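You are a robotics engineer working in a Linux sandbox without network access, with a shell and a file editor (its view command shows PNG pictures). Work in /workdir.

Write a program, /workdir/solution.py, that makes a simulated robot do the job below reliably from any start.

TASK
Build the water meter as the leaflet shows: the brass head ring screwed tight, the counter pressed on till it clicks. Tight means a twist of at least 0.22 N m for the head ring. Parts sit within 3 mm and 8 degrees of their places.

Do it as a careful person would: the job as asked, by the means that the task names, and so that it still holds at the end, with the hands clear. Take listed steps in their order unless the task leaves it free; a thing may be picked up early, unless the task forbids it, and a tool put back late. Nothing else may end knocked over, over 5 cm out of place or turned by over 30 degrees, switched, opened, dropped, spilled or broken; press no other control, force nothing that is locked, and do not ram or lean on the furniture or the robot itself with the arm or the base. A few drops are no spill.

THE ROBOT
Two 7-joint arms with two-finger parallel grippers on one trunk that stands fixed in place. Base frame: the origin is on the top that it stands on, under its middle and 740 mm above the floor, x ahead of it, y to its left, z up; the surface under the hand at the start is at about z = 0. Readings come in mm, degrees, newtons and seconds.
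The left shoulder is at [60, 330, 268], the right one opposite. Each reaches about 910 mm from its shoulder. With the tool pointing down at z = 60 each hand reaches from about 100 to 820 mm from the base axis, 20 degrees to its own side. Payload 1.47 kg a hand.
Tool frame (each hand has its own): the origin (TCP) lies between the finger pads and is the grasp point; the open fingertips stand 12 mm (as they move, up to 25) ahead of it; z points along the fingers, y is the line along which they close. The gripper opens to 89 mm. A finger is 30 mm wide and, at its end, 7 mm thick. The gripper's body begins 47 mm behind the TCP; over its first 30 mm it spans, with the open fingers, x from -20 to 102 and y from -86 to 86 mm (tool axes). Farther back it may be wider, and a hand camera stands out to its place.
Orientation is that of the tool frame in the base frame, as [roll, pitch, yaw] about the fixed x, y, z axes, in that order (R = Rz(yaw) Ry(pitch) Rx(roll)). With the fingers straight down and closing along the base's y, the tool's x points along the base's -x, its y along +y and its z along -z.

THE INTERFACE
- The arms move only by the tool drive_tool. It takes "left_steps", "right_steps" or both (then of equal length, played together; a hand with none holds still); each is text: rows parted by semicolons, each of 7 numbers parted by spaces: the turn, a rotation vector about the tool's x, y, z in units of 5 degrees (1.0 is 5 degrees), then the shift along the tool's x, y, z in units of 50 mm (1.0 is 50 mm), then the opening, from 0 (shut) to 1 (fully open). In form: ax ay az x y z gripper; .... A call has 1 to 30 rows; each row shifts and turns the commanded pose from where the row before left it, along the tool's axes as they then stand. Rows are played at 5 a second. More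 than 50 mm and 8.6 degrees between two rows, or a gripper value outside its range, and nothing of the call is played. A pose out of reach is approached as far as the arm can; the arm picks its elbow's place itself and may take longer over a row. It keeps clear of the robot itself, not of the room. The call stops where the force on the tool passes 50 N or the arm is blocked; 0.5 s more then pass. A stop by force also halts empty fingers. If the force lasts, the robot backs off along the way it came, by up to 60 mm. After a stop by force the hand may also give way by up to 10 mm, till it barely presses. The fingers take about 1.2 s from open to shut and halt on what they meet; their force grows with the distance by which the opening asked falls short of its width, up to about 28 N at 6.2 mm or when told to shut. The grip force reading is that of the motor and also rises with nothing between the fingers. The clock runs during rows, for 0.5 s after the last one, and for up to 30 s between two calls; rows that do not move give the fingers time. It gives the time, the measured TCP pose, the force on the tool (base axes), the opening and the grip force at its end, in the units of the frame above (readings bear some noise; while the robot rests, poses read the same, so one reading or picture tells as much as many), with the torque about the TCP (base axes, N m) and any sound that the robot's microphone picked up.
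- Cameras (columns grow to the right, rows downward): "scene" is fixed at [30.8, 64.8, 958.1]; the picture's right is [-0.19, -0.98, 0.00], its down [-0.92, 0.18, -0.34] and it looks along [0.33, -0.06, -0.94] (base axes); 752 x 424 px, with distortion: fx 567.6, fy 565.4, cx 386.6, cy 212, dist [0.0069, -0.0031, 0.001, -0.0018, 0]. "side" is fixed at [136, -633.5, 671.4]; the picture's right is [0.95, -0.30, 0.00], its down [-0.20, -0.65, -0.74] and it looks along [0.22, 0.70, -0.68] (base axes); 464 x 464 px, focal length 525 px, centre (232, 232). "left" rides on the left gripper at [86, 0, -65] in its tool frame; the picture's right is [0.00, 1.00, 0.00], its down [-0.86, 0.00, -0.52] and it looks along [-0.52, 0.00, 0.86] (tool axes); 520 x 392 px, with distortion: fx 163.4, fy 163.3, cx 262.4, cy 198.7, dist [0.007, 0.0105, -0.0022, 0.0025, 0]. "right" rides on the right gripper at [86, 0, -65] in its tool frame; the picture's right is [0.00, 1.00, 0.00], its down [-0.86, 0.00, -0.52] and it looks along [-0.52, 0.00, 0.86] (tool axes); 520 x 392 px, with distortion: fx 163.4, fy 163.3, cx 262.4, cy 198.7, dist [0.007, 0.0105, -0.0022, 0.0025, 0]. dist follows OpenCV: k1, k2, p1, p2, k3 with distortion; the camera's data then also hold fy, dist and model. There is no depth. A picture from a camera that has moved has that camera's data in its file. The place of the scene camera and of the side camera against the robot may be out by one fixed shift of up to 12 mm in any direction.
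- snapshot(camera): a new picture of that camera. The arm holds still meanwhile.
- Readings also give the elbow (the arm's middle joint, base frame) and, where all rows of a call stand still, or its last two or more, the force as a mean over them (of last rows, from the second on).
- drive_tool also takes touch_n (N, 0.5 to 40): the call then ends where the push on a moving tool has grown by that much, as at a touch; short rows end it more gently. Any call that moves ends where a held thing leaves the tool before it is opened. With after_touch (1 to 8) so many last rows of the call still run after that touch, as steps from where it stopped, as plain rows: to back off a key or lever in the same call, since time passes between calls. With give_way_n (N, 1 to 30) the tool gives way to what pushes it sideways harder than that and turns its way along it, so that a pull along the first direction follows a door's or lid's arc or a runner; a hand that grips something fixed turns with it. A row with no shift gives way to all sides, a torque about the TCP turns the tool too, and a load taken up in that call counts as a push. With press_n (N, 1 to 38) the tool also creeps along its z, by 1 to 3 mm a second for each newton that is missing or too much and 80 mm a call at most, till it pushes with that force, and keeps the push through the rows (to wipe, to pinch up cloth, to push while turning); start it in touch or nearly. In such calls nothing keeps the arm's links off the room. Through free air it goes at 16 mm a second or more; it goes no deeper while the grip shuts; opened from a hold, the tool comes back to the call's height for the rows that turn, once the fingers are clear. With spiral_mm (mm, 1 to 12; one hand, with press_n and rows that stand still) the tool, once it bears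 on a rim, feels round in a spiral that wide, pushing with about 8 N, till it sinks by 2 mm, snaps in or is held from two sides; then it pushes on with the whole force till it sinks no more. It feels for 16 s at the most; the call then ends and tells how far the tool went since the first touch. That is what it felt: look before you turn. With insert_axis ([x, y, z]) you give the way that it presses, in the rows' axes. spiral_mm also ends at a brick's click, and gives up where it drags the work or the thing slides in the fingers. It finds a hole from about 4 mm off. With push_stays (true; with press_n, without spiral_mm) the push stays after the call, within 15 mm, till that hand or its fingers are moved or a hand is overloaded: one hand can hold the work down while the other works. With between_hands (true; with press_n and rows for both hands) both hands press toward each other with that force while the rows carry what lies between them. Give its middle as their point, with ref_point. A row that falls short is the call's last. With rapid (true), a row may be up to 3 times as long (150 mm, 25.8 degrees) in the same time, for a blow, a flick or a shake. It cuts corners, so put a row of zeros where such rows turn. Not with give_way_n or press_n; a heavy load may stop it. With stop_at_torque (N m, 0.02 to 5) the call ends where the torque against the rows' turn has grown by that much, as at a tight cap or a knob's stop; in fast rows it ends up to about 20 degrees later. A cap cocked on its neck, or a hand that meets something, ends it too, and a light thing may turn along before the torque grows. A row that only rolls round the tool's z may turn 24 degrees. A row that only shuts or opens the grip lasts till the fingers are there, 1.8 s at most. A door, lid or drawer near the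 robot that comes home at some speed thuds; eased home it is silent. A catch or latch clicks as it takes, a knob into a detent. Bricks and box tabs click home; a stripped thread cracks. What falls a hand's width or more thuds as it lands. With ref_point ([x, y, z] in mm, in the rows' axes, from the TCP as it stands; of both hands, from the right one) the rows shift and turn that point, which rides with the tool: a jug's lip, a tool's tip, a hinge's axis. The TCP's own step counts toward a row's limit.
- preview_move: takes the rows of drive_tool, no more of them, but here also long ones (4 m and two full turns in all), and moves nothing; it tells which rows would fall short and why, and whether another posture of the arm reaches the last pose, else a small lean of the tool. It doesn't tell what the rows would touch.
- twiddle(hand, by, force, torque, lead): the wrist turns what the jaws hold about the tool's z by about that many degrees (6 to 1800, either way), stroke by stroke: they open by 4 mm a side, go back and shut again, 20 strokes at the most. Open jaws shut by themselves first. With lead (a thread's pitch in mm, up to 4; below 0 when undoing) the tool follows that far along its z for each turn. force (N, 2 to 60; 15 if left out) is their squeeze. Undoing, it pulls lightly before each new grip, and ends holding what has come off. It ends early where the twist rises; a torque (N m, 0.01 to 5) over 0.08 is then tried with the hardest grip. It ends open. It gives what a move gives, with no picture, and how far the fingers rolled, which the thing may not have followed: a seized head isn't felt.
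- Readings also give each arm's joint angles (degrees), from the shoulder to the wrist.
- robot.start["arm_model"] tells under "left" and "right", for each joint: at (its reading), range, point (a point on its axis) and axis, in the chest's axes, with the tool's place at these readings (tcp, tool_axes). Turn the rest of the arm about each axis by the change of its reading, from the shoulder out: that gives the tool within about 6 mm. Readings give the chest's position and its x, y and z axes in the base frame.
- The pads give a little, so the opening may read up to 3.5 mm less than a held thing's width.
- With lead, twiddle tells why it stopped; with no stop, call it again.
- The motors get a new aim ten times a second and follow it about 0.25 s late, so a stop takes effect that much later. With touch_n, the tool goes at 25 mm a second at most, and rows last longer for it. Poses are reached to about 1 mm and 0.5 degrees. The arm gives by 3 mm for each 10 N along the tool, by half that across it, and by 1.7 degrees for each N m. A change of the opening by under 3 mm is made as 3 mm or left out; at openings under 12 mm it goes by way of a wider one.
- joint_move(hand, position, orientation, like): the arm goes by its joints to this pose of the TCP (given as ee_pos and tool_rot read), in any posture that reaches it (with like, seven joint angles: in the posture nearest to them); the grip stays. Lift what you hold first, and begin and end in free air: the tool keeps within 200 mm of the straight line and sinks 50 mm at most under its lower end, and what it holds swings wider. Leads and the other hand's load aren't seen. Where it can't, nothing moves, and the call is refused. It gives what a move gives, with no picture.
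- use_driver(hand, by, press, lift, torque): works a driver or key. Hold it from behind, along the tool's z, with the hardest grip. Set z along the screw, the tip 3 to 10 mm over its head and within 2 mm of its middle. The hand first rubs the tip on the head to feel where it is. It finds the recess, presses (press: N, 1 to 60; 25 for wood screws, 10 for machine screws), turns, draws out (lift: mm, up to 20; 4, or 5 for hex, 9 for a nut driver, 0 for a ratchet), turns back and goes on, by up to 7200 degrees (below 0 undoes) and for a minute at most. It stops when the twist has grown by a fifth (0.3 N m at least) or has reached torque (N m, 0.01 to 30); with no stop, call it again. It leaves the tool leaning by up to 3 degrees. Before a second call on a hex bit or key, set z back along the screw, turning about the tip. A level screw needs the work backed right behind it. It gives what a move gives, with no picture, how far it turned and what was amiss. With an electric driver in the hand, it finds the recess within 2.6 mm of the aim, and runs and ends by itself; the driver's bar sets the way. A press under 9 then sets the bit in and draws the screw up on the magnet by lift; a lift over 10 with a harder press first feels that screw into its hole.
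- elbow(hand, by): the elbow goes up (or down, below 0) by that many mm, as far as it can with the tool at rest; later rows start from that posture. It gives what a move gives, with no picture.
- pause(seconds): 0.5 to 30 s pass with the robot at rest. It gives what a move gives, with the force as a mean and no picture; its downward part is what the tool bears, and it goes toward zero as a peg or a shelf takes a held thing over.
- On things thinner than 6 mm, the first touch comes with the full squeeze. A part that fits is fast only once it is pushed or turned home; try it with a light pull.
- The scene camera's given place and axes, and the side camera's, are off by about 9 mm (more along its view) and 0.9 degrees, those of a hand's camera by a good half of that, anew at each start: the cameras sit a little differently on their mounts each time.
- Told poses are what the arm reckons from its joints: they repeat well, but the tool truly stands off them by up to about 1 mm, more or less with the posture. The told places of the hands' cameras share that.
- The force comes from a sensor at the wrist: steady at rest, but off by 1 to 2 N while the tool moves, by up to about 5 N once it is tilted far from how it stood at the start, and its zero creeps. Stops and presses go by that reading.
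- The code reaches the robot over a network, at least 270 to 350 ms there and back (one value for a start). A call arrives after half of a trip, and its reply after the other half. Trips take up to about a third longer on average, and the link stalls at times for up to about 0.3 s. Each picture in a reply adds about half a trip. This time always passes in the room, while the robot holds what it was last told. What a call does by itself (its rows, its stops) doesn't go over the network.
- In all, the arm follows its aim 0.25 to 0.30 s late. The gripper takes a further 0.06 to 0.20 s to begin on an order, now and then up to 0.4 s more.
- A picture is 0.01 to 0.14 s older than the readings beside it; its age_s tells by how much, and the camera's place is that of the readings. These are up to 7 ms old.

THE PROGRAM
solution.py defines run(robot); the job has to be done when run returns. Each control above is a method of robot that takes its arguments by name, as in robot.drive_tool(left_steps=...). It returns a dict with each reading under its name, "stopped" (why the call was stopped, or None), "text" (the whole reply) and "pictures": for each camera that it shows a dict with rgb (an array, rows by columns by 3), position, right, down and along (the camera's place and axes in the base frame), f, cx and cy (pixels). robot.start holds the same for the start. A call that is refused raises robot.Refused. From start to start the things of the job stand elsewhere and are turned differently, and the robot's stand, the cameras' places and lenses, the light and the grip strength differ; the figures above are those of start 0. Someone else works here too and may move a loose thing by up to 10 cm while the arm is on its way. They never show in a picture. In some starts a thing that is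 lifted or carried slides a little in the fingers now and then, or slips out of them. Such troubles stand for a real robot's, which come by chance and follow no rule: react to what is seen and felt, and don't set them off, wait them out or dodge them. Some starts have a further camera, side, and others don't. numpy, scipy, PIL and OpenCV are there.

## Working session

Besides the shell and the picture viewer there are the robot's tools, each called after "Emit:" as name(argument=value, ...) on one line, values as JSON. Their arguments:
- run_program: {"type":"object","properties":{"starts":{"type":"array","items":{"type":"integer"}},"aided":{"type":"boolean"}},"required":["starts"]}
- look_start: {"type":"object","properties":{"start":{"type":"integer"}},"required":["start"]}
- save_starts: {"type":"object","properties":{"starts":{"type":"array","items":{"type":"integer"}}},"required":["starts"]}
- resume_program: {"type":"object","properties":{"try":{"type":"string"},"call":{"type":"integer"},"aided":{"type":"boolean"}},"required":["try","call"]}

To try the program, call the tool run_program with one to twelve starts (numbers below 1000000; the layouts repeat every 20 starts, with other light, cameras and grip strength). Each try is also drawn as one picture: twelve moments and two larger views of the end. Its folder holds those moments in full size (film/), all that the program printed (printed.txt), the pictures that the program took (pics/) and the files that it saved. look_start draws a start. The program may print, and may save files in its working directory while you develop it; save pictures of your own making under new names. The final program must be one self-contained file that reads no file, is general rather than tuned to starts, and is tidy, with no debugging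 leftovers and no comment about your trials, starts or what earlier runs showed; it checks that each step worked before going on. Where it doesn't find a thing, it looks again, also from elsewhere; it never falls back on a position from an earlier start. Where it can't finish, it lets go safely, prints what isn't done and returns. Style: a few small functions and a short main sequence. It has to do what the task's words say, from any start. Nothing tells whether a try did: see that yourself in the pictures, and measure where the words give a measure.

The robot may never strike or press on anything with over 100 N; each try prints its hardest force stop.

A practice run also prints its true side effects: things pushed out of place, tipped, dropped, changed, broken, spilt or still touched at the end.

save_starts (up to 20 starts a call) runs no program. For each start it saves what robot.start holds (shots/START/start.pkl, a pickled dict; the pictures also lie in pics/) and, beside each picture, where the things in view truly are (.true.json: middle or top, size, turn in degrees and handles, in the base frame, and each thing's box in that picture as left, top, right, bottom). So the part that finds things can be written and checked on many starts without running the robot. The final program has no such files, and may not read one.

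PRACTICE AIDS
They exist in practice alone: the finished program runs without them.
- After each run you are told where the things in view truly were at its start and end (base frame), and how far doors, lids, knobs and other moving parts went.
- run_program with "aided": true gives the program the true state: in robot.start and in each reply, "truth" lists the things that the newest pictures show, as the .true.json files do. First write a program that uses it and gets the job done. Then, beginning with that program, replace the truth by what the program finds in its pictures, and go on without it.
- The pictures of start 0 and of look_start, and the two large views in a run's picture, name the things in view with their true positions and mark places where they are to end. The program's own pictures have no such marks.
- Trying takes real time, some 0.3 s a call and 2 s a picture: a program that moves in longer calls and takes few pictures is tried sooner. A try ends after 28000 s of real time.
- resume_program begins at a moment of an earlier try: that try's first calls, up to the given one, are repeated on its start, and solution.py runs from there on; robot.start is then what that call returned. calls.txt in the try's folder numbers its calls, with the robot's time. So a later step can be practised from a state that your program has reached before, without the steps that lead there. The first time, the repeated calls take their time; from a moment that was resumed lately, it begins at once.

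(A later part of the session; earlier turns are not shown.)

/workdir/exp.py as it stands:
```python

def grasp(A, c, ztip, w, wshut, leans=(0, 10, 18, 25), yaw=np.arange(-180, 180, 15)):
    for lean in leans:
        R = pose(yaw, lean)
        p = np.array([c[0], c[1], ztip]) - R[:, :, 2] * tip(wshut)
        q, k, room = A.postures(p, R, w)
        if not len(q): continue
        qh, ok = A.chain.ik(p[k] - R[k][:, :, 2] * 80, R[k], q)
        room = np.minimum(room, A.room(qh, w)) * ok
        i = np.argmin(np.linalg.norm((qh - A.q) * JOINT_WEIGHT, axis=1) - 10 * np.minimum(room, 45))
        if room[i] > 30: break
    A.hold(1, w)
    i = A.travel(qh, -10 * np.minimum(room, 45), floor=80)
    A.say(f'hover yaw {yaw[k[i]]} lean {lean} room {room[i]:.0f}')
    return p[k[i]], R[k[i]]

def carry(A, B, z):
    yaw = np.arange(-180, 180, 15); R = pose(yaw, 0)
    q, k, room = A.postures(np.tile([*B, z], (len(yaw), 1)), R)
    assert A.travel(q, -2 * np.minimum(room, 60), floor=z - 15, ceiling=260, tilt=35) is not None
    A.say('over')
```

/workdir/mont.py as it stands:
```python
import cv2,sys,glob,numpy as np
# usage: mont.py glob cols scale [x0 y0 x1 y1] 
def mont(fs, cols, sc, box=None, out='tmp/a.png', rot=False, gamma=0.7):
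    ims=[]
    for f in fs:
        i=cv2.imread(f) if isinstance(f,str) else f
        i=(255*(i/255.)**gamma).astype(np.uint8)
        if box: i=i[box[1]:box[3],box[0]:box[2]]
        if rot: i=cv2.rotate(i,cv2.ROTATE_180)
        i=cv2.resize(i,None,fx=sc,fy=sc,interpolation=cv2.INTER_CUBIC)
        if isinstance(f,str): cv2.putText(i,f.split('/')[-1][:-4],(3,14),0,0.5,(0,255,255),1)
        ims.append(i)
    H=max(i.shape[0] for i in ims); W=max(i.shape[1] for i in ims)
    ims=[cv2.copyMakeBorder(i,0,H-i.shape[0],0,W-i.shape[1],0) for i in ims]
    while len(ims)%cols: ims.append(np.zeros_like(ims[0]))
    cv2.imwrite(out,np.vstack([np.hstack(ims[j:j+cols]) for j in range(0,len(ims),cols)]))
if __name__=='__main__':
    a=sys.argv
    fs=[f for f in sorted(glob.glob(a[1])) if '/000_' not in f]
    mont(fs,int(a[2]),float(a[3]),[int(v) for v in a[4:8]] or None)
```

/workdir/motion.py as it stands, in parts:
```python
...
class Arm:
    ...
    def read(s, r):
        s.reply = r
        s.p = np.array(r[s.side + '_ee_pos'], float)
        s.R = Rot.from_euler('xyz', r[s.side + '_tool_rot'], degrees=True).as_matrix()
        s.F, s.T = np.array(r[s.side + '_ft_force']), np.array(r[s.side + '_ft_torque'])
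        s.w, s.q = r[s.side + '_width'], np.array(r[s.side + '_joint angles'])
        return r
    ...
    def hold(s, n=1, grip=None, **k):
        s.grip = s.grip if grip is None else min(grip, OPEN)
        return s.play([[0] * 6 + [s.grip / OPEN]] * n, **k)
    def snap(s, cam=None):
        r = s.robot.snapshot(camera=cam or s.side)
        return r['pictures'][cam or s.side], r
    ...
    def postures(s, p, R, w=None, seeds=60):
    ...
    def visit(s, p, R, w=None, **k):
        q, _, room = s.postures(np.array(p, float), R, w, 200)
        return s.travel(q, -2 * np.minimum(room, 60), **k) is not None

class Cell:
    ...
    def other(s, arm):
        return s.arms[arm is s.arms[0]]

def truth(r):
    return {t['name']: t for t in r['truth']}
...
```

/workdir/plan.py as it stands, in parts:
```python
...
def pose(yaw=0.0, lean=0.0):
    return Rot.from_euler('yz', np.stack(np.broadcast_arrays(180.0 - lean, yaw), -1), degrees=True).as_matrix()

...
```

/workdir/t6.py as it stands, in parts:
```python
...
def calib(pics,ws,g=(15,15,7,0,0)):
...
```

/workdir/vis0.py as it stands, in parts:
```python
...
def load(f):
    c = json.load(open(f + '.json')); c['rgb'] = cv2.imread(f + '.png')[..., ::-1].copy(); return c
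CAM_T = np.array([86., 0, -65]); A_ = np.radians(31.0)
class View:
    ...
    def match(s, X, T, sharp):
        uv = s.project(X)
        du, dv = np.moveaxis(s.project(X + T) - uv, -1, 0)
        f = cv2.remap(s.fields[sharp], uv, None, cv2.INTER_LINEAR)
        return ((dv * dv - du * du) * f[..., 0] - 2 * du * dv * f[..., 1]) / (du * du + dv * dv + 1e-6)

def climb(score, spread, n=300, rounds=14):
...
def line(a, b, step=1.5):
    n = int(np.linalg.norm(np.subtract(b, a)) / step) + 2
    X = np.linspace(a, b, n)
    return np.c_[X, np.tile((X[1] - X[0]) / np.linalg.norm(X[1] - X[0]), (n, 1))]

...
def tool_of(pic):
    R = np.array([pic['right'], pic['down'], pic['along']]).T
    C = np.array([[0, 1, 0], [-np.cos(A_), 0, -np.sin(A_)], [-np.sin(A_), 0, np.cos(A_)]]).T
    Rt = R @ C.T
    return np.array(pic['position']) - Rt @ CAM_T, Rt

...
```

```bash
cd /workdir && cat plan.py motion.py exp.py > solution.py && cat >> solution.py <<'EOF'

import pickle
def run(robot):
    cell = Cell(robot); L, Rr = cell.arms
    T = truth(robot.start); B = np.array(T['water meter body']['centre'][:2]); data = []
    def rec(A, name):
        pic, r = A.snap(); A.read(r)
        data.append(dict(pic=pic, side=A.side, p=A.p, R=A.R, w=A.w, name=name, truth=truth(r), q=A.q))
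    for A, names in ((L, ('strainer basket', 'measuring chamber', 'impeller', 'chamber cover')), (Rr, ('sealing ring', 'head ring', 'counter'))):
        O = cell.other(A)
        O.visit([330, 400 if O is L else -400, 230], pose(0))
        ws = [88.7, 60, 45, 30, 15, 0] * 2
        for yaw, z, dx in ((0, 80, 0), (0, 150, 40), (60, 80, 50), (120, 80, 10), (180, 80, 40), (180, 150, 0), (-120, 80, 0), (-60, 80, 50), (90, 130, 70), (-90, 110, 20)):
            R = pose(yaw); A.hold(1, ws.pop(0))
            if len(A.postures(np.array([*B, z]) - R[:, 0] * dx, R)[0]) and A.visit(np.array([*B, z]) - R[:, 0] * dx, R, floor=78): rec(A, 'water meter body')
        A.hold(1, 88.7)
        for n in names:
            c = np.array(T[n]['centre'][:2])
            for yaw, z, dx, lean in ((0, 80, 0, 0), (90, 80, 40, 0), (180, 90, 0, 20), (-90, 80, 10, 0)):
                R = pose(yaw, lean); p = np.array([*c, z]) - R[:, 0] * dx - R[:, 2] * [1, 1, 0] * 70
                if len(A.postures(p, R)[0]) and A.visit(p, R, floor=78): rec(A, n)
    pickle.dump(data, open('data.pkl', 'wb'))
    print(len(data))
EOF
```

```text
(no output)
```

Emit:
run_program(starts=[11,16], aided=true)

```text
start 11: the program crashed; ended at 6 s after 4 calls; force stops 0; side effects: none; picture: runs/024_start11/film.png
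truly, at the start (base frame, mm): water meter body middle [290.0, 9.0, 22.0], turned -165.0 degrees; strainer basket middle [250.0, 194.0, 22.0], turned 69.0 degrees; measuring chamber middle [345.0, 324.0, 26.0], turned -100.0 degrees; impeller middle [204.0, 234.0, 29.0], turned -10.0 degrees; chamber cover middle [329.0, 180.0, 18.0], turned -94.0 degrees; sealing ring middle [240.0, -321.0, 9.0], turned -76.0 degrees; head ring middle [385.0, -365.0, 22.0], turned 18.0 degrees; counter middle [363.0, -234.0, 17.0], turned -63.0 degrees; water meter leaflet middle [579.0, 24.0, 133.0], turned -90.0 degrees; meter insert tray middle [293.0, 238.0, 6.0], turned -94.0 degrees; meter head tray middle [302.0, -296.0, 6.0], turned -78.0 degrees
truly, at the end (base frame, mm): water meter body middle [290.0, 9.0, 22.0], turned -165.0 degrees; strainer basket middle [250.0, 194.0, 22.0], turned 69.0 degrees; measuring chamber middle [345.0, 324.0, 26.0], turned -100.0 degrees; impeller middle [204.0, 234.0, 29.0], turned -10.0 degrees; chamber cover middle [329.0, 180.0, 18.0], turned -94.0 degrees; sealing ring middle [240.0, -321.0, 9.0], turned -76.0 degrees; head ring middle [385.0, -365.0, 22.0], turned 18.0 degrees; counter middle [363.0, -234.0, 17.0], turned -63.0 degrees; meter insert tray middle [293.0, 238.0, 6.0], turned -94.0 degrees; meter head tray middle [302.0, -296.0, 6.0], turned -78.0 degrees; water meter leaflet middle [579.0, 24.0, 133.0], turned -90.0 degrees
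Traceback (most recent call last):
  File "solution.py", line 247, in run
    if len(A.postures(np.array([*B, z]) - R[:, 0] * dx, R)[0]) and A.visit(np.array([*B, z]) - R[:, 0] * dx, R, floor=78): rec(A, 'water meter body')
                                                                                                                           ~~~^^^^^^^^^^^^^^^^^^^^^^^
  File "solution.py", line 239, in rec
    pic, r = A.snap(); A.read(r)
                       ~~~~~~^^^
  File "solution.py", line 102, in read
    s.p = np.array(r[s.side + '_ee_pos'], float)
                   ~^^^^^^^^^^^^^^^^^^^^
KeyError: 'left_ee_pos'

start 16: the program crashed; ended at 6 s after 4 calls; force stops 0; side effects: none; picture: runs/024_start16/film.png
truly, at the start (base frame, mm): water meter body middle [228.0, -64.0, 22.0], turned -80.0 degrees; strainer basket middle [121.0, 173.0, 17.0], turned -99.0 degrees; measuring chamber middle [362.0, 243.0, 26.0], turned -165.0 degrees; impeller middle [221.0, 234.0, 29.0], turned -159.0 degrees; chamber cover middle [376.0, 144.0, 18.0], turned -83.0 degrees; sealing ring middle [199.0, -326.0, 9.0], turned -55.0 degrees; head ring middle [286.0, -220.0, 22.0], turned 92.0 degrees; counter middle [348.0, -384.0, 17.0], turned 50.0 degrees; water meter leaflet middle [567.0, -123.0, 133.0], turned -93.0 degrees; meter insert tray middle [296.0, 185.0, 6.0], turned -79.0 degrees; meter head tray middle [262.0, -314.0, 6.0], turned -81.0 degrees
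truly, at the end (base frame, mm): water meter body middle [228.0, -64.0, 22.0], turned -80.0 degrees; strainer basket middle [121.0, 173.0, 17.0], turned -99.0 degrees; measuring chamber middle [362.0, 243.0, 26.0], turned -165.0 degrees; impeller middle [221.0, 234.0, 29.0], turned -159.0 degrees; chamber cover middle [376.0, 144.0, 18.0], turned -83.0 degrees; sealing ring middle [199.0, -326.0, 9.0], turned -55.0 degrees; head ring middle [286.0, -220.0, 22.0], turned 92.0 degrees; counter middle [348.0, -384.0, 17.0], turned 50.0 degrees; meter head tray middle [262.0, -314.0, 6.0], turned -81.0 degrees; meter insert tray middle [296.0, 185.0, 6.0], turned -79.0 degrees; water meter leaflet middle [567.0, -123.0, 133.0], turned -93.0 degrees
Traceback (most recent call last):
  File "solution.py", line 247, in run
    if len(A.postures(np.array([*B, z]) - R[:, 0] * dx, R)[0]) and A.visit(np.array([*B, z]) - R[:, 0] * dx, R, floor=78): rec(A, 'water meter body')
                                                                                                                           ~~~^^^^^^^^^^^^^^^^^^^^^^^
  File "solution.py", line 239, in rec
    pic, r = A.snap(); A.read(r)
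                       ~~~~~~^^^
  File "solution.py", line 102, in read
    s.p = np.array(r[s.side + '_ee_pos'], float)
                   ~^^^^^^^^^^^^^^^^^^^^
KeyError: 'left_ee_pos'
```

```bash
cd /workdir && sed -i 's/        pic, r = A.snap(); A.read(r)/        p0 = A.p; A.read(robot.pause(seconds=0.5)); pic, r = A.snap()/; s/name=name, truth=truth(r), q=A.q/name=name, truth=truth(r), q=A.q, p0=p0, aim=A.aim/' solution.py
```

```text
(no output)
```

Emit:
run_program(starts=[11,16,3], aided=true)

```text
start 11: the program ran to its end; ended at 259 s after 152 calls; force stops 0; side effects: none; picture: runs/025_start11/film.png
truly, at the start (base frame, mm): water meter body middle [290.0, 9.0, 22.0], turned -165.0 degrees; strainer basket middle [250.0, 194.0, 22.0], turned 69.0 degrees; measuring chamber middle [345.0, 324.0, 26.0], turned -100.0 degrees; impeller middle [204.0, 234.0, 29.0], turned -10.0 degrees; chamber cover middle [329.0, 180.0, 18.0], turned -94.0 degrees; sealing ring middle [240.0, -321.0, 9.0], turned -76.0 degrees; head ring middle [385.0, -365.0, 22.0], turned 18.0 degrees; counter middle [363.0, -234.0, 17.0], turned -63.0 degrees; water meter leaflet middle [579.0, 24.0, 133.0], turned -90.0 degrees; meter insert tray middle [293.0, 238.0, 6.0], turned -94.0 degrees; meter head tray middle [302.0, -296.0, 6.0], turned -78.0 degrees
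truly, at the end (base frame, mm): water meter body middle [290.0, 9.0, 22.0], turned -165.0 degrees; strainer basket middle [250.0, 194.0, 22.0], turned 69.0 degrees; measuring chamber middle [345.0, 324.0, 26.0], turned -100.0 degrees; impeller middle [204.0, 234.0, 29.0], turned -10.0 degrees; chamber cover middle [329.0, 180.0, 18.0], turned -94.0 degrees; sealing ring middle [240.0, -321.0, 9.0], turned -76.0 degrees; head ring middle [385.0, -365.0, 22.0], turned 18.0 degrees; counter middle [363.0, -234.0, 17.0], turned -63.0 degrees; meter insert tray middle [293.0, 238.0, 6.0], turned -94.0 degrees; meter head tray middle [302.0, -296.0, 6.0], turned -78.0 degrees; water meter leaflet middle [579.0, 24.0, 133.0], turned -90.0 degrees
no route 0
no route 1
no route 2
no route 3
no route 4
37

start 16: the program ran to its end; ended at 289 s after 173 calls; force stops 0; side effects: none; picture: runs/025_start16/film.png
truly, at the start (base frame, mm): water meter body middle [228.0, -64.0, 22.0], turned -80.0 degrees; strainer basket middle [121.0, 173.0, 17.0], turned -99.0 degrees; measuring chamber middle [362.0, 243.0, 26.0], turned -165.0 degrees; impeller middle [221.0, 234.0, 29.0], turned -159.0 degrees; chamber cover middle [376.0, 144.0, 18.0], turned -83.0 degrees; sealing ring middle [199.0, -326.0, 9.0], turned -55.0 degrees; head ring middle [286.0, -220.0, 22.0], turned 92.0 degrees; counter middle [348.0, -384.0, 17.0], turned 50.0 degrees; water meter leaflet middle [567.0, -123.0, 133.0], turned -93.0 degrees; meter insert tray middle [296.0, 185.0, 6.0], turned -79.0 degrees; meter head tray middle [262.0, -314.0, 6.0], turned -81.0 degrees
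truly, at the end (base frame, mm): water meter body middle [228.0, -64.0, 22.0], turned -80.0 degrees; strainer basket middle [121.0, 173.0, 17.0], turned -99.0 degrees; measuring chamber middle [362.0, 243.0, 26.0], turned -165.0 degrees; impeller middle [221.0, 234.0, 29.0], turned -159.0 degrees; chamber cover middle [376.0, 144.0, 18.0], turned -83.0 degrees; sealing ring middle [199.0, -326.0, 9.0], turned -55.0 degrees; head ring middle [286.0, -220.0, 22.0], turned 92.0 degrees; counter middle [348.0, -384.0, 17.0], turned 50.0 degrees; meter insert tray middle [296.0, 185.0, 6.0], turned -79.0 degrees; meter head tray middle [262.0, -314.0, 6.0], turned -81.0 degrees; water meter leaflet middle [567.0, -123.0, 133.0], turned -93.0 degrees; solenoid valve leaflet middle [314.0, -340.0, -227.0], turned -90.0 degrees; valve drive leaflet middle [314.0, 200.0, -227.0], turned -90.0 degrees
no route 0
no route 1
no route 2
no route 3
no route 4
42

start 3: the program ran to its end; ended at 268 s after 150 calls; force stops 0; side effects: none; picture: runs/025_start3/film.png
truly, at the start (base frame, mm): water meter body middle [353.0, -117.0, 22.0], turned -163.0 degrees; strainer basket middle [279.0, 51.0, 22.0], turned -88.0 degrees; measuring chamber middle [340.0, 121.0, 26.0], turned -20.0 degrees; impeller middle [119.0, 46.0, 24.0], turned -71.0 degrees; chamber cover middle [393.0, 5.0, 18.0], turned -138.0 degrees; sealing ring middle [255.0, -316.0, 9.0], turned -55.0 degrees; head ring middle [375.0, -395.0, 22.0], turned -26.0 degrees; counter middle [294.0, -438.0, 17.0], turned -49.0 degrees; meter insert tray middle [325.0, 107.0, 6.0], turned -88.0 degrees; water meter leaflet middle [615.0, -216.0, 133.0], turned -88.0 degrees; meter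 head tray middle [313.0, -386.0, 6.0], turned -91.0 degrees
truly, at the end (base frame, mm): water meter body middle [353.0, -117.0, 22.0], turned -163.0 degrees; strainer basket middle [279.0, 51.0, 22.0], turned -88.0 degrees; measuring chamber middle [340.0, 121.0, 26.0], turned -20.0 degrees; impeller middle [119.0, 46.0, 24.0], turned -71.0 degrees; chamber cover middle [393.0, 5.0, 18.0], turned -138.0 degrees; sealing ring middle [255.0, -316.0, 9.0], turned -55.0 degrees; head ring middle [375.0, -395.0, 22.0], turned -26.0 degrees; counter middle [294.0, -438.0, 17.0], turned -49.0 degrees; meter head tray middle [313.0, -386.0, 6.0], turned -91.0 degrees; meter insert tray middle [325.0, 107.0, 6.0], turned -88.0 degrees; water meter leaflet middle [615.0, -216.0, 133.0], turned -88.0 degrees
no route 0
no route 1
no route 2
no route 3
no route 4
36
```

```bash
cd /workdir && cat > tmp/s.py <<'EOF'
import sys; sys.path.insert(0,'.')
import vis0
from vis0 import *
np.set_printoptions(suppress=True,precision=2,linewidth=200)
D=pickle.load(open('runs/025_start11/data.pkl','rb'))
for d in D:
    t,Rt=tool_of(d['pic'])
    print(d['side'],d['name'][:8],'settle',d['p']-d['p0'],'aim',d['p']-d['aim'][0],'cam-p',t-d['p'], Rot.from_matrix(d['R'].T@Rt).as_rotvec(degrees=True), Rot.from_matrix(d['aim'][1].T@d['R']).as_rotvec(degrees=True), d['w'])
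EOF
python tmp/s.py
```

```text
left water me settle [0.3 0.1 0.3] aim [-0.1  0.   0.1] cam-p [-0.01  0.08 -0.18] [-0.09 -0.15 -0.09] [ 0.  -0.2  0.1] 88.9
left water me settle [ 0.   0.  -0.2] aim [-0.4  0.4  0.2] cam-p [ 0.19 -0.03  0.42] [-0.09 -0.15 -0.08] [ 0.  -0.2  0.1] 60.1
left water me settle [ 0.1 -0.4  0.3] aim [-0.1 -0.2  0.3] cam-p [0.08 0.2  0.28] [ 0.02 -0.19 -0.02] [-0.1  0.  -0.1] 44.7
left water me settle [0.1 0.2 0. ] aim [-0.1   0.34  0.1 ] cam-p [ 0.19 -0.14  0.36] [ 0.04 -0.24 -0.05] [-0.   0.   0.2] 29.9
left water me settle [0.2 0.1 0. ] aim [ 0.  -0.3 -0.2] cam-p [ 0.2  -0.    0.13] [ 0.08 -0.18 -0.06] [-0.   0.1  0.2] 14.8
left water me settle [-0.3  0.1 -0.5] aim [-0.1 -0.6 -0. ] cam-p [0.21 0.02 0.41] [ 0.08 -0.18 -0.05] [-0.   0.1  0.2] 0.0
left water me settle [0.  0.  0.2] aim [-0.4 -0.1 -0.1] cam-p [0.39 0.41 0.2 ] [-0.   -0.03 -0.02] [ 0.2 -0.1 -0.1] 88.4
left water me settle [ 0.2 -0.1  0.1] aim [-0.  -0.2  0.4] cam-p [ 0.06  0.38 -0.12] [-0.04 -0.03  0.  ] [0.1 0.1 0.1] 60.3
left water me settle [ 0.  -0.1  0. ] aim [ 0.1 -0.5 -0.3] cam-p [ 0.29 -0.05  0.55] [-0.02 -0.24 -0.06] [0.1 0.2 0.2] 44.5
left water me settle [0.  0.2 0. ] aim [-0.1  0.3  0.2] cam-p [-0.04  0.18  0.23] [ 0.01 -0.02 -0.04] [-0.1  0.  -0.2] 29.6
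left strainer settle [-0.7 -0.5  0.2] aim [-0.1 -0.2 -0.5] cam-p [0.41 0.08 0.38] [-0.09 -0.18 -0.01] [ 0.   0.  -0.1] 88.4
left strainer settle [ 0.2 -0.2  0.1] aim [-0.4 -0.  -0.2] cam-p [ 0.05 -0.13  0.19] [ 0.01 -0.23 -0.06] [ 0.2 -0.1  0. ] 88.4
left strainer settle [0.  0.1 0.1] aim [ 0.06 -0.3   0.2 ] cam-p [ 0.34 -0.1  -0.2 ] [ 0.06 -0.1  -0.11] [ 0.  -0.1  0. ] 88.4
left strainer settle [ 0.1  0.  -0.1] aim [-0.  -0.1 -0.7] cam-p [-0.02  0.2   0.44] [ 0.01 -0.09 -0.04] [0.1 0.  0.1] 88.4
left measurin settle [-0.2 -0.2 -0.2] aim [-0.4  0.2 -0.1] cam-p [ 0.25  0.04 -0.  ] [-0.12 -0.13 -0.  ] [-0.  0. -0.] 88.4
left measurin settle [0.2 0.  0.1] aim [ 0.   0.  -0.3] cam-p [0.17 0.16 0.32] [-0.   -0.25 -0.07] [-0.1  0.1  0. ] 88.4
left measurin settle [-0.2  0.1  0. ] aim [ 0.26  0.   -0.1 ] cam-p [ 0.37  0.12 -0.03] [ 0.05 -0.17 -0.07] [-0.07  0.2   0.09] 88.4
left measurin settle [ 0.1 -0.1  0. ] aim [-0.1 -0.1  0.3] cam-p [ 0.25  0.18 -0.01] [ 0.05 -0.03 -0.07] [-0.1  0.1  0.2] 88.4
left impeller settle [ 0.4 -0.2 -0.1] aim [ 0.2 -0.  -0. ] cam-p [-0.05  0.27  0.2 ] [-0.13 -0.13 -0.03] [ 0.1  0.  -0. ] 88.4
left impeller settle [ 0.2 -0.3  0.2] aim [ 0.  -0.   0.3] cam-p [-0.06 -0.13  0.07] [-0.04 -0.25 -0.03] [-0.2  0.  -0.1] 88.4
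left impeller settle [-0.1  0.2  0. ] aim [-0.14 -0.2   0.4 ] cam-p [ 0.04 -0.17 -0.11] [ 0.08 -0.1  -0.09] [ 0.03 -0.1   0.09] 88.4
left impeller settle [ 0.3 -0.6  0.3] aim [0.3 0.  0.2] cam-p [0.14 0.17 0.04] [-0.02 -0.03  0.02] [ 0.  -0.  -0.1] 88.4
left chamber  settle [-0.1  0.   0.2] aim [ 0.1 -0.3  0.1] cam-p [0.11 0.42 0.38] [-0.11 -0.18 -0.06] [0. 0. 0.] 88.4
left chamber  settle [-0.2 -0.1 -0.1] aim [0.1 0.  0.3] cam-p [0.09 0.17 0.01] [ 0.04 -0.21 -0.05] [ 0.1 -0.2  0. ] 88.4
left chamber  settle [0.  0.1 0. ] aim [-0.14  0.4   0.1 ] cam-p [ 0.09 -0.09 -0.14] [ 0.08 -0.13 -0.11] [-0.07 -0.    0.09] 88.4
left chamber  settle [0.2 0.  0.1] aim [-0.3 -0.   0.1] cam-p [ 0.22  0.3  -0.29] [-0.02 -0.01 -0.01] [0.2 0.  0.2] 88.4
right water me settle [0.2 0.1 0. ] aim [-0.3  0.5  0. ] cam-p [-0.72  0.27  0.34] [-0.03 -0.03 -0.05] [-0.   0.   0.1] 59.5
right sealing  settle [0.3 0.  0.1] aim [ 0.  -0.2  0.3] cam-p [-0.57 -0.17  0.53] [ 0.06 -0.29 -0.07] [-0.2 -0.   0.2] 88.9
right sealing  settle [0.  0.  0.2] aim [ 0.16 -0.2   0.3 ] cam-p [-0.53 -0.05  0.28] [ 0.12 -0.17 -0.03] [0.07 0.2  0.19] 88.9
right sealing  settle [0. 0. 0.] aim [0.1 0.5 0.3] cam-p [-0.66  0.26  0.18] [ 0.06 -0.06 -0.06] [-0.1  0.2 -0.2] 88.9
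right head rin settle [ 0.  -0.1  0. ] aim [ 0.2  0.5 -0.1] cam-p [-0.64  0.24  0.13] [-0.07 -0.12 -0.07] [-0.1 -0.1  0.1] 88.9
right head rin settle [-0.1 -0.2  0. ] aim [-0.3 -0.1 -0.3] cam-p [-0.52 -0.24  0.35] [ 0.01 -0.23 -0.07] [-0.2 -0.  -0. ] 88.9
right head rin settle [0.  0.1 0. ] aim [ 0.4  0.4 -0.1] cam-p [-0.66  0.31  0.18] [ 0.02 -0.09 -0.01] [ 0.   0.1 -0.1] 88.9
right counter settle [ 0.  -0.1 -0.1] aim [-0.2 -0.3 -0.5] cam-p [-0.8   0.29  0.4 ] [-0.06 -0.2  -0.06] [ 0.1  0.2 -0.1] 88.9
right counter settle [ 0.1 -0.2  0. ] aim [0.  0.3 0.2] cam-p [-0.6   0.12  0.56] [-0.   -0.21 -0.06] [-0.1  0.1  0. ] 88.9
right counter settle [0.  0.  0.1] aim [ 0.56 -0.1   0.1 ] cam-p [-0.62  0.03  0.27] [ 0.07 -0.16 -0.03] [0.13 0.2  0.09] 88.9
right counter settle [-0.1  0.1  0. ] aim [-0.  -0.1 -0.1] cam-p [-0.52  0.4   0.23] [-0.05 -0.08 -0.05] [ 0.1 -0.  -0.1] 88.9
```

```bash
cd /workdir && cat > vis1.py <<'EOF'
from vis0 import *
np.set_printoptions(suppress=True,precision=2,linewidth=200)
A_ = np.radians(31.13)
CAM_R = np.array([[0, 1, 0], [-np.cos(A_), 0, -np.sin(A_)], [-np.sin(A_), 0, np.cos(A_)]]).T
def tool_of(pic):
    R = np.array([pic['right'], pic['down'], pic['along']]).T
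    Rt = R @ CAM_R.T
    return np.array(pic['position']) - Rt @ CAM_T, Rt
SH = {'water meter body': [(19.5, 24, 36, 44)], 'strainer basket': [(16.2, 18.2, 0, 33)], 'measuring chamber': [(13.3, 15.3, 0, 41)],
 'impeller': [(0, 5.5, 41, 47), (0, 5, 22, 41)], 'chamber cover': [(0, 18, 6, 10), (0, 10, 10, 26)], 'sealing ring': [(19.5, 23.5, 0, 8)],
 'head ring': [(11, 27.5, 0, 34)], 'counter': [(20, 21.5, 0, 24)]}
def inside(X, solids):
    r = np.hypot(X[..., 0], X[..., 1])
    return np.any([(r > a + 0.3 * np.sign(a) - 1e-9) & (r < b - 0.3) & (X[..., 2] > lo + 0.3) & (X[..., 2] < hi - 0.3) for a, b, lo, hi in solids], 0)
def circle(r, z, step=1.5):
    a = np.linspace(0, 2 * np.pi, int(6.3 * r / step), endpoint=False)
    return np.c_[r * np.cos(a), r * np.sin(a), a * 0 + z, -np.sin(a), np.cos(a), a * 0]
def outline(solids, eye, tags=False):
    E = []; tg = []
    for i, (a, b, lo, hi) in enumerate(solids):
        new = [circle(b, hi), circle(b, lo)] + ([circle(a, hi)] if a else [np.zeros((0, 6))])
        for turn in np.arctan2(eye[1], eye[0]) + np.array([-1, 1]) * np.arccos(min(1, b / np.hypot(*eye[:2]))):
            x, y = b * np.cos(turn), b * np.sin(turn)
            new.append(line((x, y, lo + 1), (x, y, hi - 1)) if np.hypot(*eye[:2]) > 1.5 * b else np.zeros((0, 6)))
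        E += new; tg += [np.full(len(e), 10 * i + min(j, 3)) for j, e in enumerate(new)]
    E = np.vstack(E); tg = np.concatenate(tg)
    ray = eye - E[:, :3]
    ray = E[:, None, :3] + ray[:, None] / np.linalg.norm(ray, axis=1)[:, None, None] * np.arange(1, 70)[:, None]
    ok = ~inside(ray, solids).any(1)
    return (E[ok], tg[ok]) if tags else E[ok]
def foot(d):
    t = d['truth'][d['name']]
    return np.array([*t['centre'][:2], t['foot_top_z'][0]], float)
def dataset():
    S = {}
    for s in (11, 16, 3):
        for d in pickle.load(open(f'runs/025_start{s}/data.pkl', 'rb')):
            if d['name'] in d['truth']: S.setdefault((s, d['side']), []).append(d)
    return S
def moved(v, X, T, m):
    Q = Rot.from_rotvec(m[:, 3:], degrees=True).as_matrix()
    return ((X - v.t) @ v.R - m[:, None, :3]) @ Q @ v.R.T + v.t, T @ v.R @ Q @ v.R.T
def fit1(v, solids, c, spread=(3, 3, .01)):
    E = outline(solids, v.t - c)
    d, q = climb(lambda d, sharp: v.match(E[:, :3] + c + d[:, None], E[:, 3:], sharp).mean(1), spread, 200, 12)
    return c + d, q
EOF
cat > t7.py <<'EOF'
from vis1 import *
import t6, vis1
t6.tool_of = tool_of
from scipy.optimize import least_squares
from mont import mont
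S = dataset(); out = {}
for key, D in S.items():
    sub = [d for d in D if 'body' in d['name']][:10] + D[-3:]
    (m, q), _ = t6.calib([d['pic'] for d in sub], [d['w'] for d in sub])
    print(key, 'finger', m, q)
    for it in range(2):
        obs = []
        for d in D:
            v = View(d['pic'], m); c, q = fit1(v, SH[d['name']], foot(d), (2.5, 2.5, 2.5))
            top = c + [0, 0, SH[d['name']][0][3]]
            obs.append((d, (top - v.t) @ v.R, q))
            if it == 1: print('   ', d['name'][:9], c - foot(d), round(q, 2))
        def res(p):
            r = []
            for d, P, q in obs:
                pic = d['pic']; R = np.array([pic['right'], pic['down'], pic['along']]).T
                t, R = pic['position'] + R @ p[:3], R @ Rot.from_rotvec(p[3:6], degrees=True).as_matrix()
                Q = (foot(d) + [0, 0, SH[d['name']][0][3]] + [p[6], p[7], 0] - t) @ R
                r += list((Q[:2] / Q[2] - P[:2] / P[2]) * Q[2]) + [0.3 * (Q[2] - P[2])]
            return np.array(r + list(p[3:6] / 3))
        o = least_squares(res, np.r_[m, 0, 0], loss='soft_l1', f_scale=0.5); m = o.x[:6]
        print(key, 'bundle', o.x, np.median(np.abs(o.fun)).round(2))
    out[key] = o.x
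pickle.dump(out, open('tmp/mounts.pkl', 'wb'))
EOF
time python t7.py
```

```text
[ 86.     0.35 -65.  ] [-0.52 -0.    0.86] -31.00407524879397
[ 87.3   -0.95 -65.3 ] [-0.52 -0.    0.86] -31.050878889699426
(11, 'left') finger [ 3.09  0.05 13.42 -0.2  -0.12 -0.2 ] 3.2345246482891454
(11, 'left') bundle [ 3.17  1.71  9.99  0.14 -0.17 -0.05  0.35  0.28] 0.27
    water met [ 1.79  0.37 -1.25] 2.17
    water met [ 1.57  0.3  -5.09] 1.81
    water met [ 1.24  0.77 -2.09] 1.63
    water met [ 0.13  1.4  -1.48] 1.31
    water met [ 0.47  0.47 -1.22] 1.99
    water met [-2.41  0.58 -5.99] 1.96
    water met [-0.29 -1.08 -2.08] 1.86
    water met [ 0.93 -0.42 -2.8 ] 1.73
    water met [ 0.67  0.   -4.66] 2.06
    water met [ 0.41 -0.89 -2.95] 1.54
    strainer  [-0.69 -0.12  2.08] 1.87
    strainer  [ 0.23 -1.09  2.52] 2.34
    strainer  [ 0.79 -0.21  0.44] 1.63
    strainer  [0.37 1.46 2.59] 1.38
    measuring [-0.51  0.45  0.75] 1.78
    measuring [-0.23 -0.73  2.78] 1.66
    measuring [1.27 0.5  1.26] 2.23
    measuring [0.06 1.84 2.44] 1.84
    impeller [ 3.07  0.27 -2.84] 1.83
    impeller [ 0.37  0.31 -0.22] 1.84
    impeller [0.57 0.14 0.13] 2.1
    impeller [ 0.26 -0.44 -0.99] 1.98
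    chamber c [-0.05  0.61 -0.04] 2.24
    chamber c [-0.33 -0.45  1.55] 2.44
    chamber c [-0.32  0.3  -0.06] 2.12
    chamber c [-0.31  0.8   0.07] 1.92
(11, 'left') bundle [ 3.17  1.76 10.    0.15 -0.16 -0.05  0.35  0.27] 0.24
(11, 'right') finger [-0.37 -8.4  11.56 -0.15 -0.34 -0.24] 3.364541245277666
(11, 'right') bundle [-0.67 -5.68  7.19  0.88 -0.27 -0.1  -0.77  0.08] 0.24
    water met [-0.45 -0.33 -1.65] 1.55
    sealing r [-1.03 -0.39  0.56] 1.71
    sealing r [-1.18  0.13 -0.36] 1.52
    sealing r [-1.19  0.51 -0.29] 1.69
    head ring [-1.27  0.45  0.33] 2.06
    head ring [-0.94  1.35 -1.85] 2.04
    head ring [-1.12  1.09  0.48] 2.58
    counter [ 0.15 -0.14 -0.58] 2.06
    counter [-0.35  3.03 -6.77] 1.82
    counter [-1.96 -0.11 -0.62] 2.02
    counter [-1.   -1.37 -1.7 ] 1.81
(11, 'right') bundle [-0.67 -5.64  6.51  0.88 -0.24 -0.08 -0.89  0.15] 0.24
(16, 'left') finger [ 4.55 -4.75  1.6   0.12  0.03 -0.08] 2.8904388031432524
(16, 'left') bundle [ 5.02 -3.38 -3.03  0.3  -0.14 -0.15  0.08 -0.16] 0.35
    water met [ 1.41  0.35 -0.57] 1.81
    water met [ 0.37 -0.   -2.66] 1.56
    water met [ 0.63  0.58 -0.58] 1.54
    water met [-0.03  0.01  0.9 ] 1.45
    water met [ 0.47  0.35 -0.74] 2.0
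    water met [-2.34  0.88 -3.94] 1.84
    water met [-0.12 -0.25  0.41] 1.81
    water met [ 0.5  -0.22 -0.62] 1.74
    water met [ 0.23 -0.2  -2.41] 1.88
    water met [ 0.23  0.28 -0.25] 1.71
    strainer  [-2.45 -0.03  3.65] 1.76
    strainer  [-0.45 -2.8   4.03] 1.9
    strainer  [-7.74 -1.31 -4.79] 1.75
    measuring [ 0.33 -0.94 -0.07] 1.81
    measuring [ 0.5  -2.31  2.79] 1.92
    measuring [ 0.28 -0.65  0.71] 2.23
    measuring [ 0.24 -0.08  1.48] 2.01
    impeller [ 5.78 -0.51 -5.5 ] 1.79
    impeller [ 0.66  1.49 -3.68] 1.71
    impeller [-6.99  0.3  -3.68] 1.5
    impeller [-0.03 -4.03 -4.53] 1.73
    chamber c [-0.53  0.04 -0.96] 2.1
    chamber c [-0.43 -0.89  0.86] 2.21
    chamber c [-1.77  0.07 -1.24] 1.86
    chamber c [-0.62  0.08 -0.43] 1.71
(16, 'left') bundle [ 5.11 -3.31 -3.05  0.32 -0.18 -0.14  0.06 -0.18] 0.36
(16, 'right') finger [-0.64 -6.49 -8.41 -0.04  0.13 -0.03] 3.1172110799031834
(16, 'right') bundle [ -1.83  -4.54 -13.31   0.37   0.54  -0.47  -0.1   -0.19] 0.34
    water met [ 1.28  0.19 -1.16] 1.72
    water met [-0.64 -0.03 -3.2 ] 1.44
    water met [ 0.36 -0.59  1.56] 1.38
    water met [ 0.42  0.33 -0.3 ] 1.95
    water met [-2.13  0.08 -4.74] 1.88
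    water met [-0.09 -1.   -0.58] 1.66
    water met [ 0.3  -0.26 -0.57] 1.53
    water met [0.22 0.61 0.02] 1.69
    sealing r [-0.55 -0.08 -0.02] 1.46
    head ring [-1.29 -0.59  0.94] 1.89
    head ring [ 0.33 -0.8  -0.35] 1.9
    head ring [-5.13 -0.82 -2.66] 2.04
    head ring [-0.22 -0.04  0.69] 2.1
    counter [ 0.79 -0.15 -0.65] 2.1
    counter [-0.02  3.15 -8.44] 1.77
    counter [-4.53  0.05 -2.56] 1.95
    counter [-0.37 -0.54  0.2 ] 2.02
(16, 'right') bundle [ -1.53  -4.45 -13.6    0.4    0.45  -0.33  -0.03  -0.17] 0.31
(3, 'left') finger [ 2.19 -8.13  3.43  0.06  0.32 -0.  ] 3.6074453657842604
(3, 'left') bundle [ 1.97 -5.8  -0.49  0.77  0.45 -0.08  0.04  0.09] 0.23
    water met [ 1.    0.22 -0.93] 2.32
    water met [ 0.14  0.06 -3.49] 1.86
    water met [ 0.24  0.51 -1.25] 1.86
    water met [-0.61  1.15 -0.6 ] 1.49
    water met [-0.18  0.32 -0.8 ] 1.98
    water met [-3.18  0.34 -4.89] 2.0
    water met [-1.01 -1.43 -1.74] 2.08
    water met [ 0.2  -0.16 -1.64] 1.75
    water met [-0.04 -0.08 -4.28] 2.03
    water met [-0.03  0.05 -1.59] 1.62
    strainer  [-1.87  0.09  2.51] 1.83
    strainer  [-0.14 -1.26  2.72] 2.24
    strainer  [-3.8   0.07 -2.38] 1.77
    strainer  [ 1.01 -2.61 -3.68] 1.53
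    measuring [-0.07 -0.39  0.27] 1.98
    measuring [-0.02 -1.71  2.45] 2.17
    measuring [ 1.57 -0.32  1.24] 2.74
    measuring [0.2  0.98 2.32] 2.19
    impeller [ 0.26  1.27 -1.78] 1.86
    impeller [-0.44  0.61 -0.11] 1.68
    chamber c [ 0.3   0.08 -0.02] 2.11
    chamber c [ 0.17 -0.91  1.76] 2.24
    chamber c [ 0.22  0.4  -0.18] 1.95
(3, 'left') bundle [ 1.95 -5.6  -0.52  0.84  0.46 -0.08  0.03  0.09] 0.24
(3, 'right') finger [-0.47 -2.72 -3.22 -0.14  0.03  0.26] 3.5187398573608526
(3, 'right') bundle [-0.66  0.51 -8.12  0.82  0.11  0.17 -0.13 -0.52] 0.22
    water met [ 0.34 -0.62  0.03] 2.26
    sealing r [-0.54 -0.3   0.15] 1.91
    sealing r [-0.79 -1.45  1.73] 1.93
    sealing r [-1.47 -0.27 -1.08] 1.76
    sealing r [-0.66 -0.39 -0.35] 1.97
    head ring [-1.   -0.48  0.78] 2.39
    head ring [ 0.19 -0.34 -0.57] 2.18
    head ring [-4.43 -0.49 -1.98] 2.6
    head ring [-0.12  0.06  1.3 ] 2.76
    counter [ 0.76 -0.77 -0.15] 2.05
    counter [ 0.17  2.49 -7.47] 2.03
    counter [-1.01 -0.63 -0.9 ] 2.26
    counter [ 0.62 -6.78 -8.6 ] 1.88
(3, 'right') bundle [-0.69  0.53 -8.49  0.82  0.13  0.22 -0.12 -0.6 ] 0.27
real	0m35.419s
user	0m36.578s
sys	0m1.819s
```

```bash
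cd /workdir && cat > t8.py <<'EOF'
from vis1 import *
from mont import mont
S = dataset(); M = pickle.load(open('tmp/mounts.pkl', 'rb'))
ims = []
for n in SH:
    rs, zs = np.arange(2, 32, .25), np.arange(-3, 52, .25); acc = np.zeros((len(zs), len(rs))); cnt = 0
    a = np.linspace(0, 2 * np.pi, 48, endpoint=False)
    for key, D in S.items():
        for d in D:
            if d['name'] != n: continue
            v = View(d['pic'], M[key][:6]); c = foot(d) + [*M[key][6:], 0]
            r, z = np.meshgrid(rs, zs)
            X = np.stack([r.reshape(-1, 1) * np.cos(a), r.reshape(-1, 1) * np.sin(a), z.reshape(-1, 1) + 0 * a], -1) + c
            acc += v.match(X, np.c_[-np.sin(a), np.cos(a), 0 * a], True).mean(1).reshape(acc.shape); cnt += 1
    acc /= cnt
    pk = (acc == cv2.dilate(acc, np.ones((9, 7)))) & (acc > 0.35)
    print(n, cnt, sorted([(float(round(acc[i, j], 2)), float(rs[j]), float(zs[i])) for i, j in zip(*np.nonzero(pk))], reverse=True)[:7])
    im = cv2.applyColorMap(np.uint8(np.clip(acc[::-1] / acc.max(), 0, 1) * 255), cv2.COLORMAP_INFERNO)
    im = cv2.resize(im, None, fx=3, fy=3); cv2.putText(im, n, (3, 14), 0, .5, (255, 255, 255)); ims.append(im)
mont(ims, 4, 1, gamma=1)
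EOF
time python t8.py
```

```text
water meter body 40 [(1.7, 23.5, 44.25), (1.56, 20.0, 42.5), (1.13, 21.0, 47.75), (1.11, 24.25, 38.75), (0.63, 17.75, 23.0), (0.49, 18.75, 28.5), (0.49, 15.5, 19.25)]
strainer basket 11 [(2.0, 16.25, 33.25), (1.76, 17.25, 35.0), (1.73, 18.75, 33.25), (0.46, 19.0, 2.25), (0.43, 6.5, 45.75), (0.4, 5.75, 16.75), (0.39, 6.75, 16.0)]
measuring chamber 12 [(1.77, 14.5, 42.75), (0.97, 15.75, 1.25), (0.57, 2.0, 25.75), (0.46, 15.75, 24.25), (0.46, 6.5, 51.5), (0.41, 15.75, 27.0)]
impeller 10 [(2.37, 5.5, 46.75), (1.2, 5.5, 42.0), (0.75, 12.75, 1.5), (0.54, 2.0, 50.75), (0.44, 12.25, 12.0)]
chamber cover 11 [(2.21, 18.75, 8.25), (1.6, 10.0, 25.25), (0.98, 12.75, 21.0), (0.92, 14.25, 18.25), (0.64, 10.5, 11.25), (0.51, 2.75, 34.25), (0.37, 2.25, 39.75)]
sealing ring 8 [(1.94, 25.0, 4.5), (1.5, 18.25, 2.5), (1.29, 23.5, -2.0), (1.2, 19.5, 7.5), (1.19, 21.0, -1.75), (1.07, 21.5, 10.5), (0.63, 26.25, 13.25)]
head ring 11 [(3.01, 11.0, 34.5), (1.84, 27.0, 34.75), (1.81, 28.0, 33.5), (0.72, 28.25, 1.25), (0.64, 27.0, -2.5), (0.55, 4.25, 25.0), (0.53, 17.0, 26.75)]
counter 12 [(3.17, 20.0, 24.75), (0.89, 21.5, 0.0), (0.69, 27.75, 15.5), (0.65, 26.25, 12.0), (0.58, 25.75, 18.0), (0.47, 14.75, 27.75), (0.47, 7.25, 39.75)]
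real	0m18.694s
user	0m19.240s
sys	0m1.041s
```

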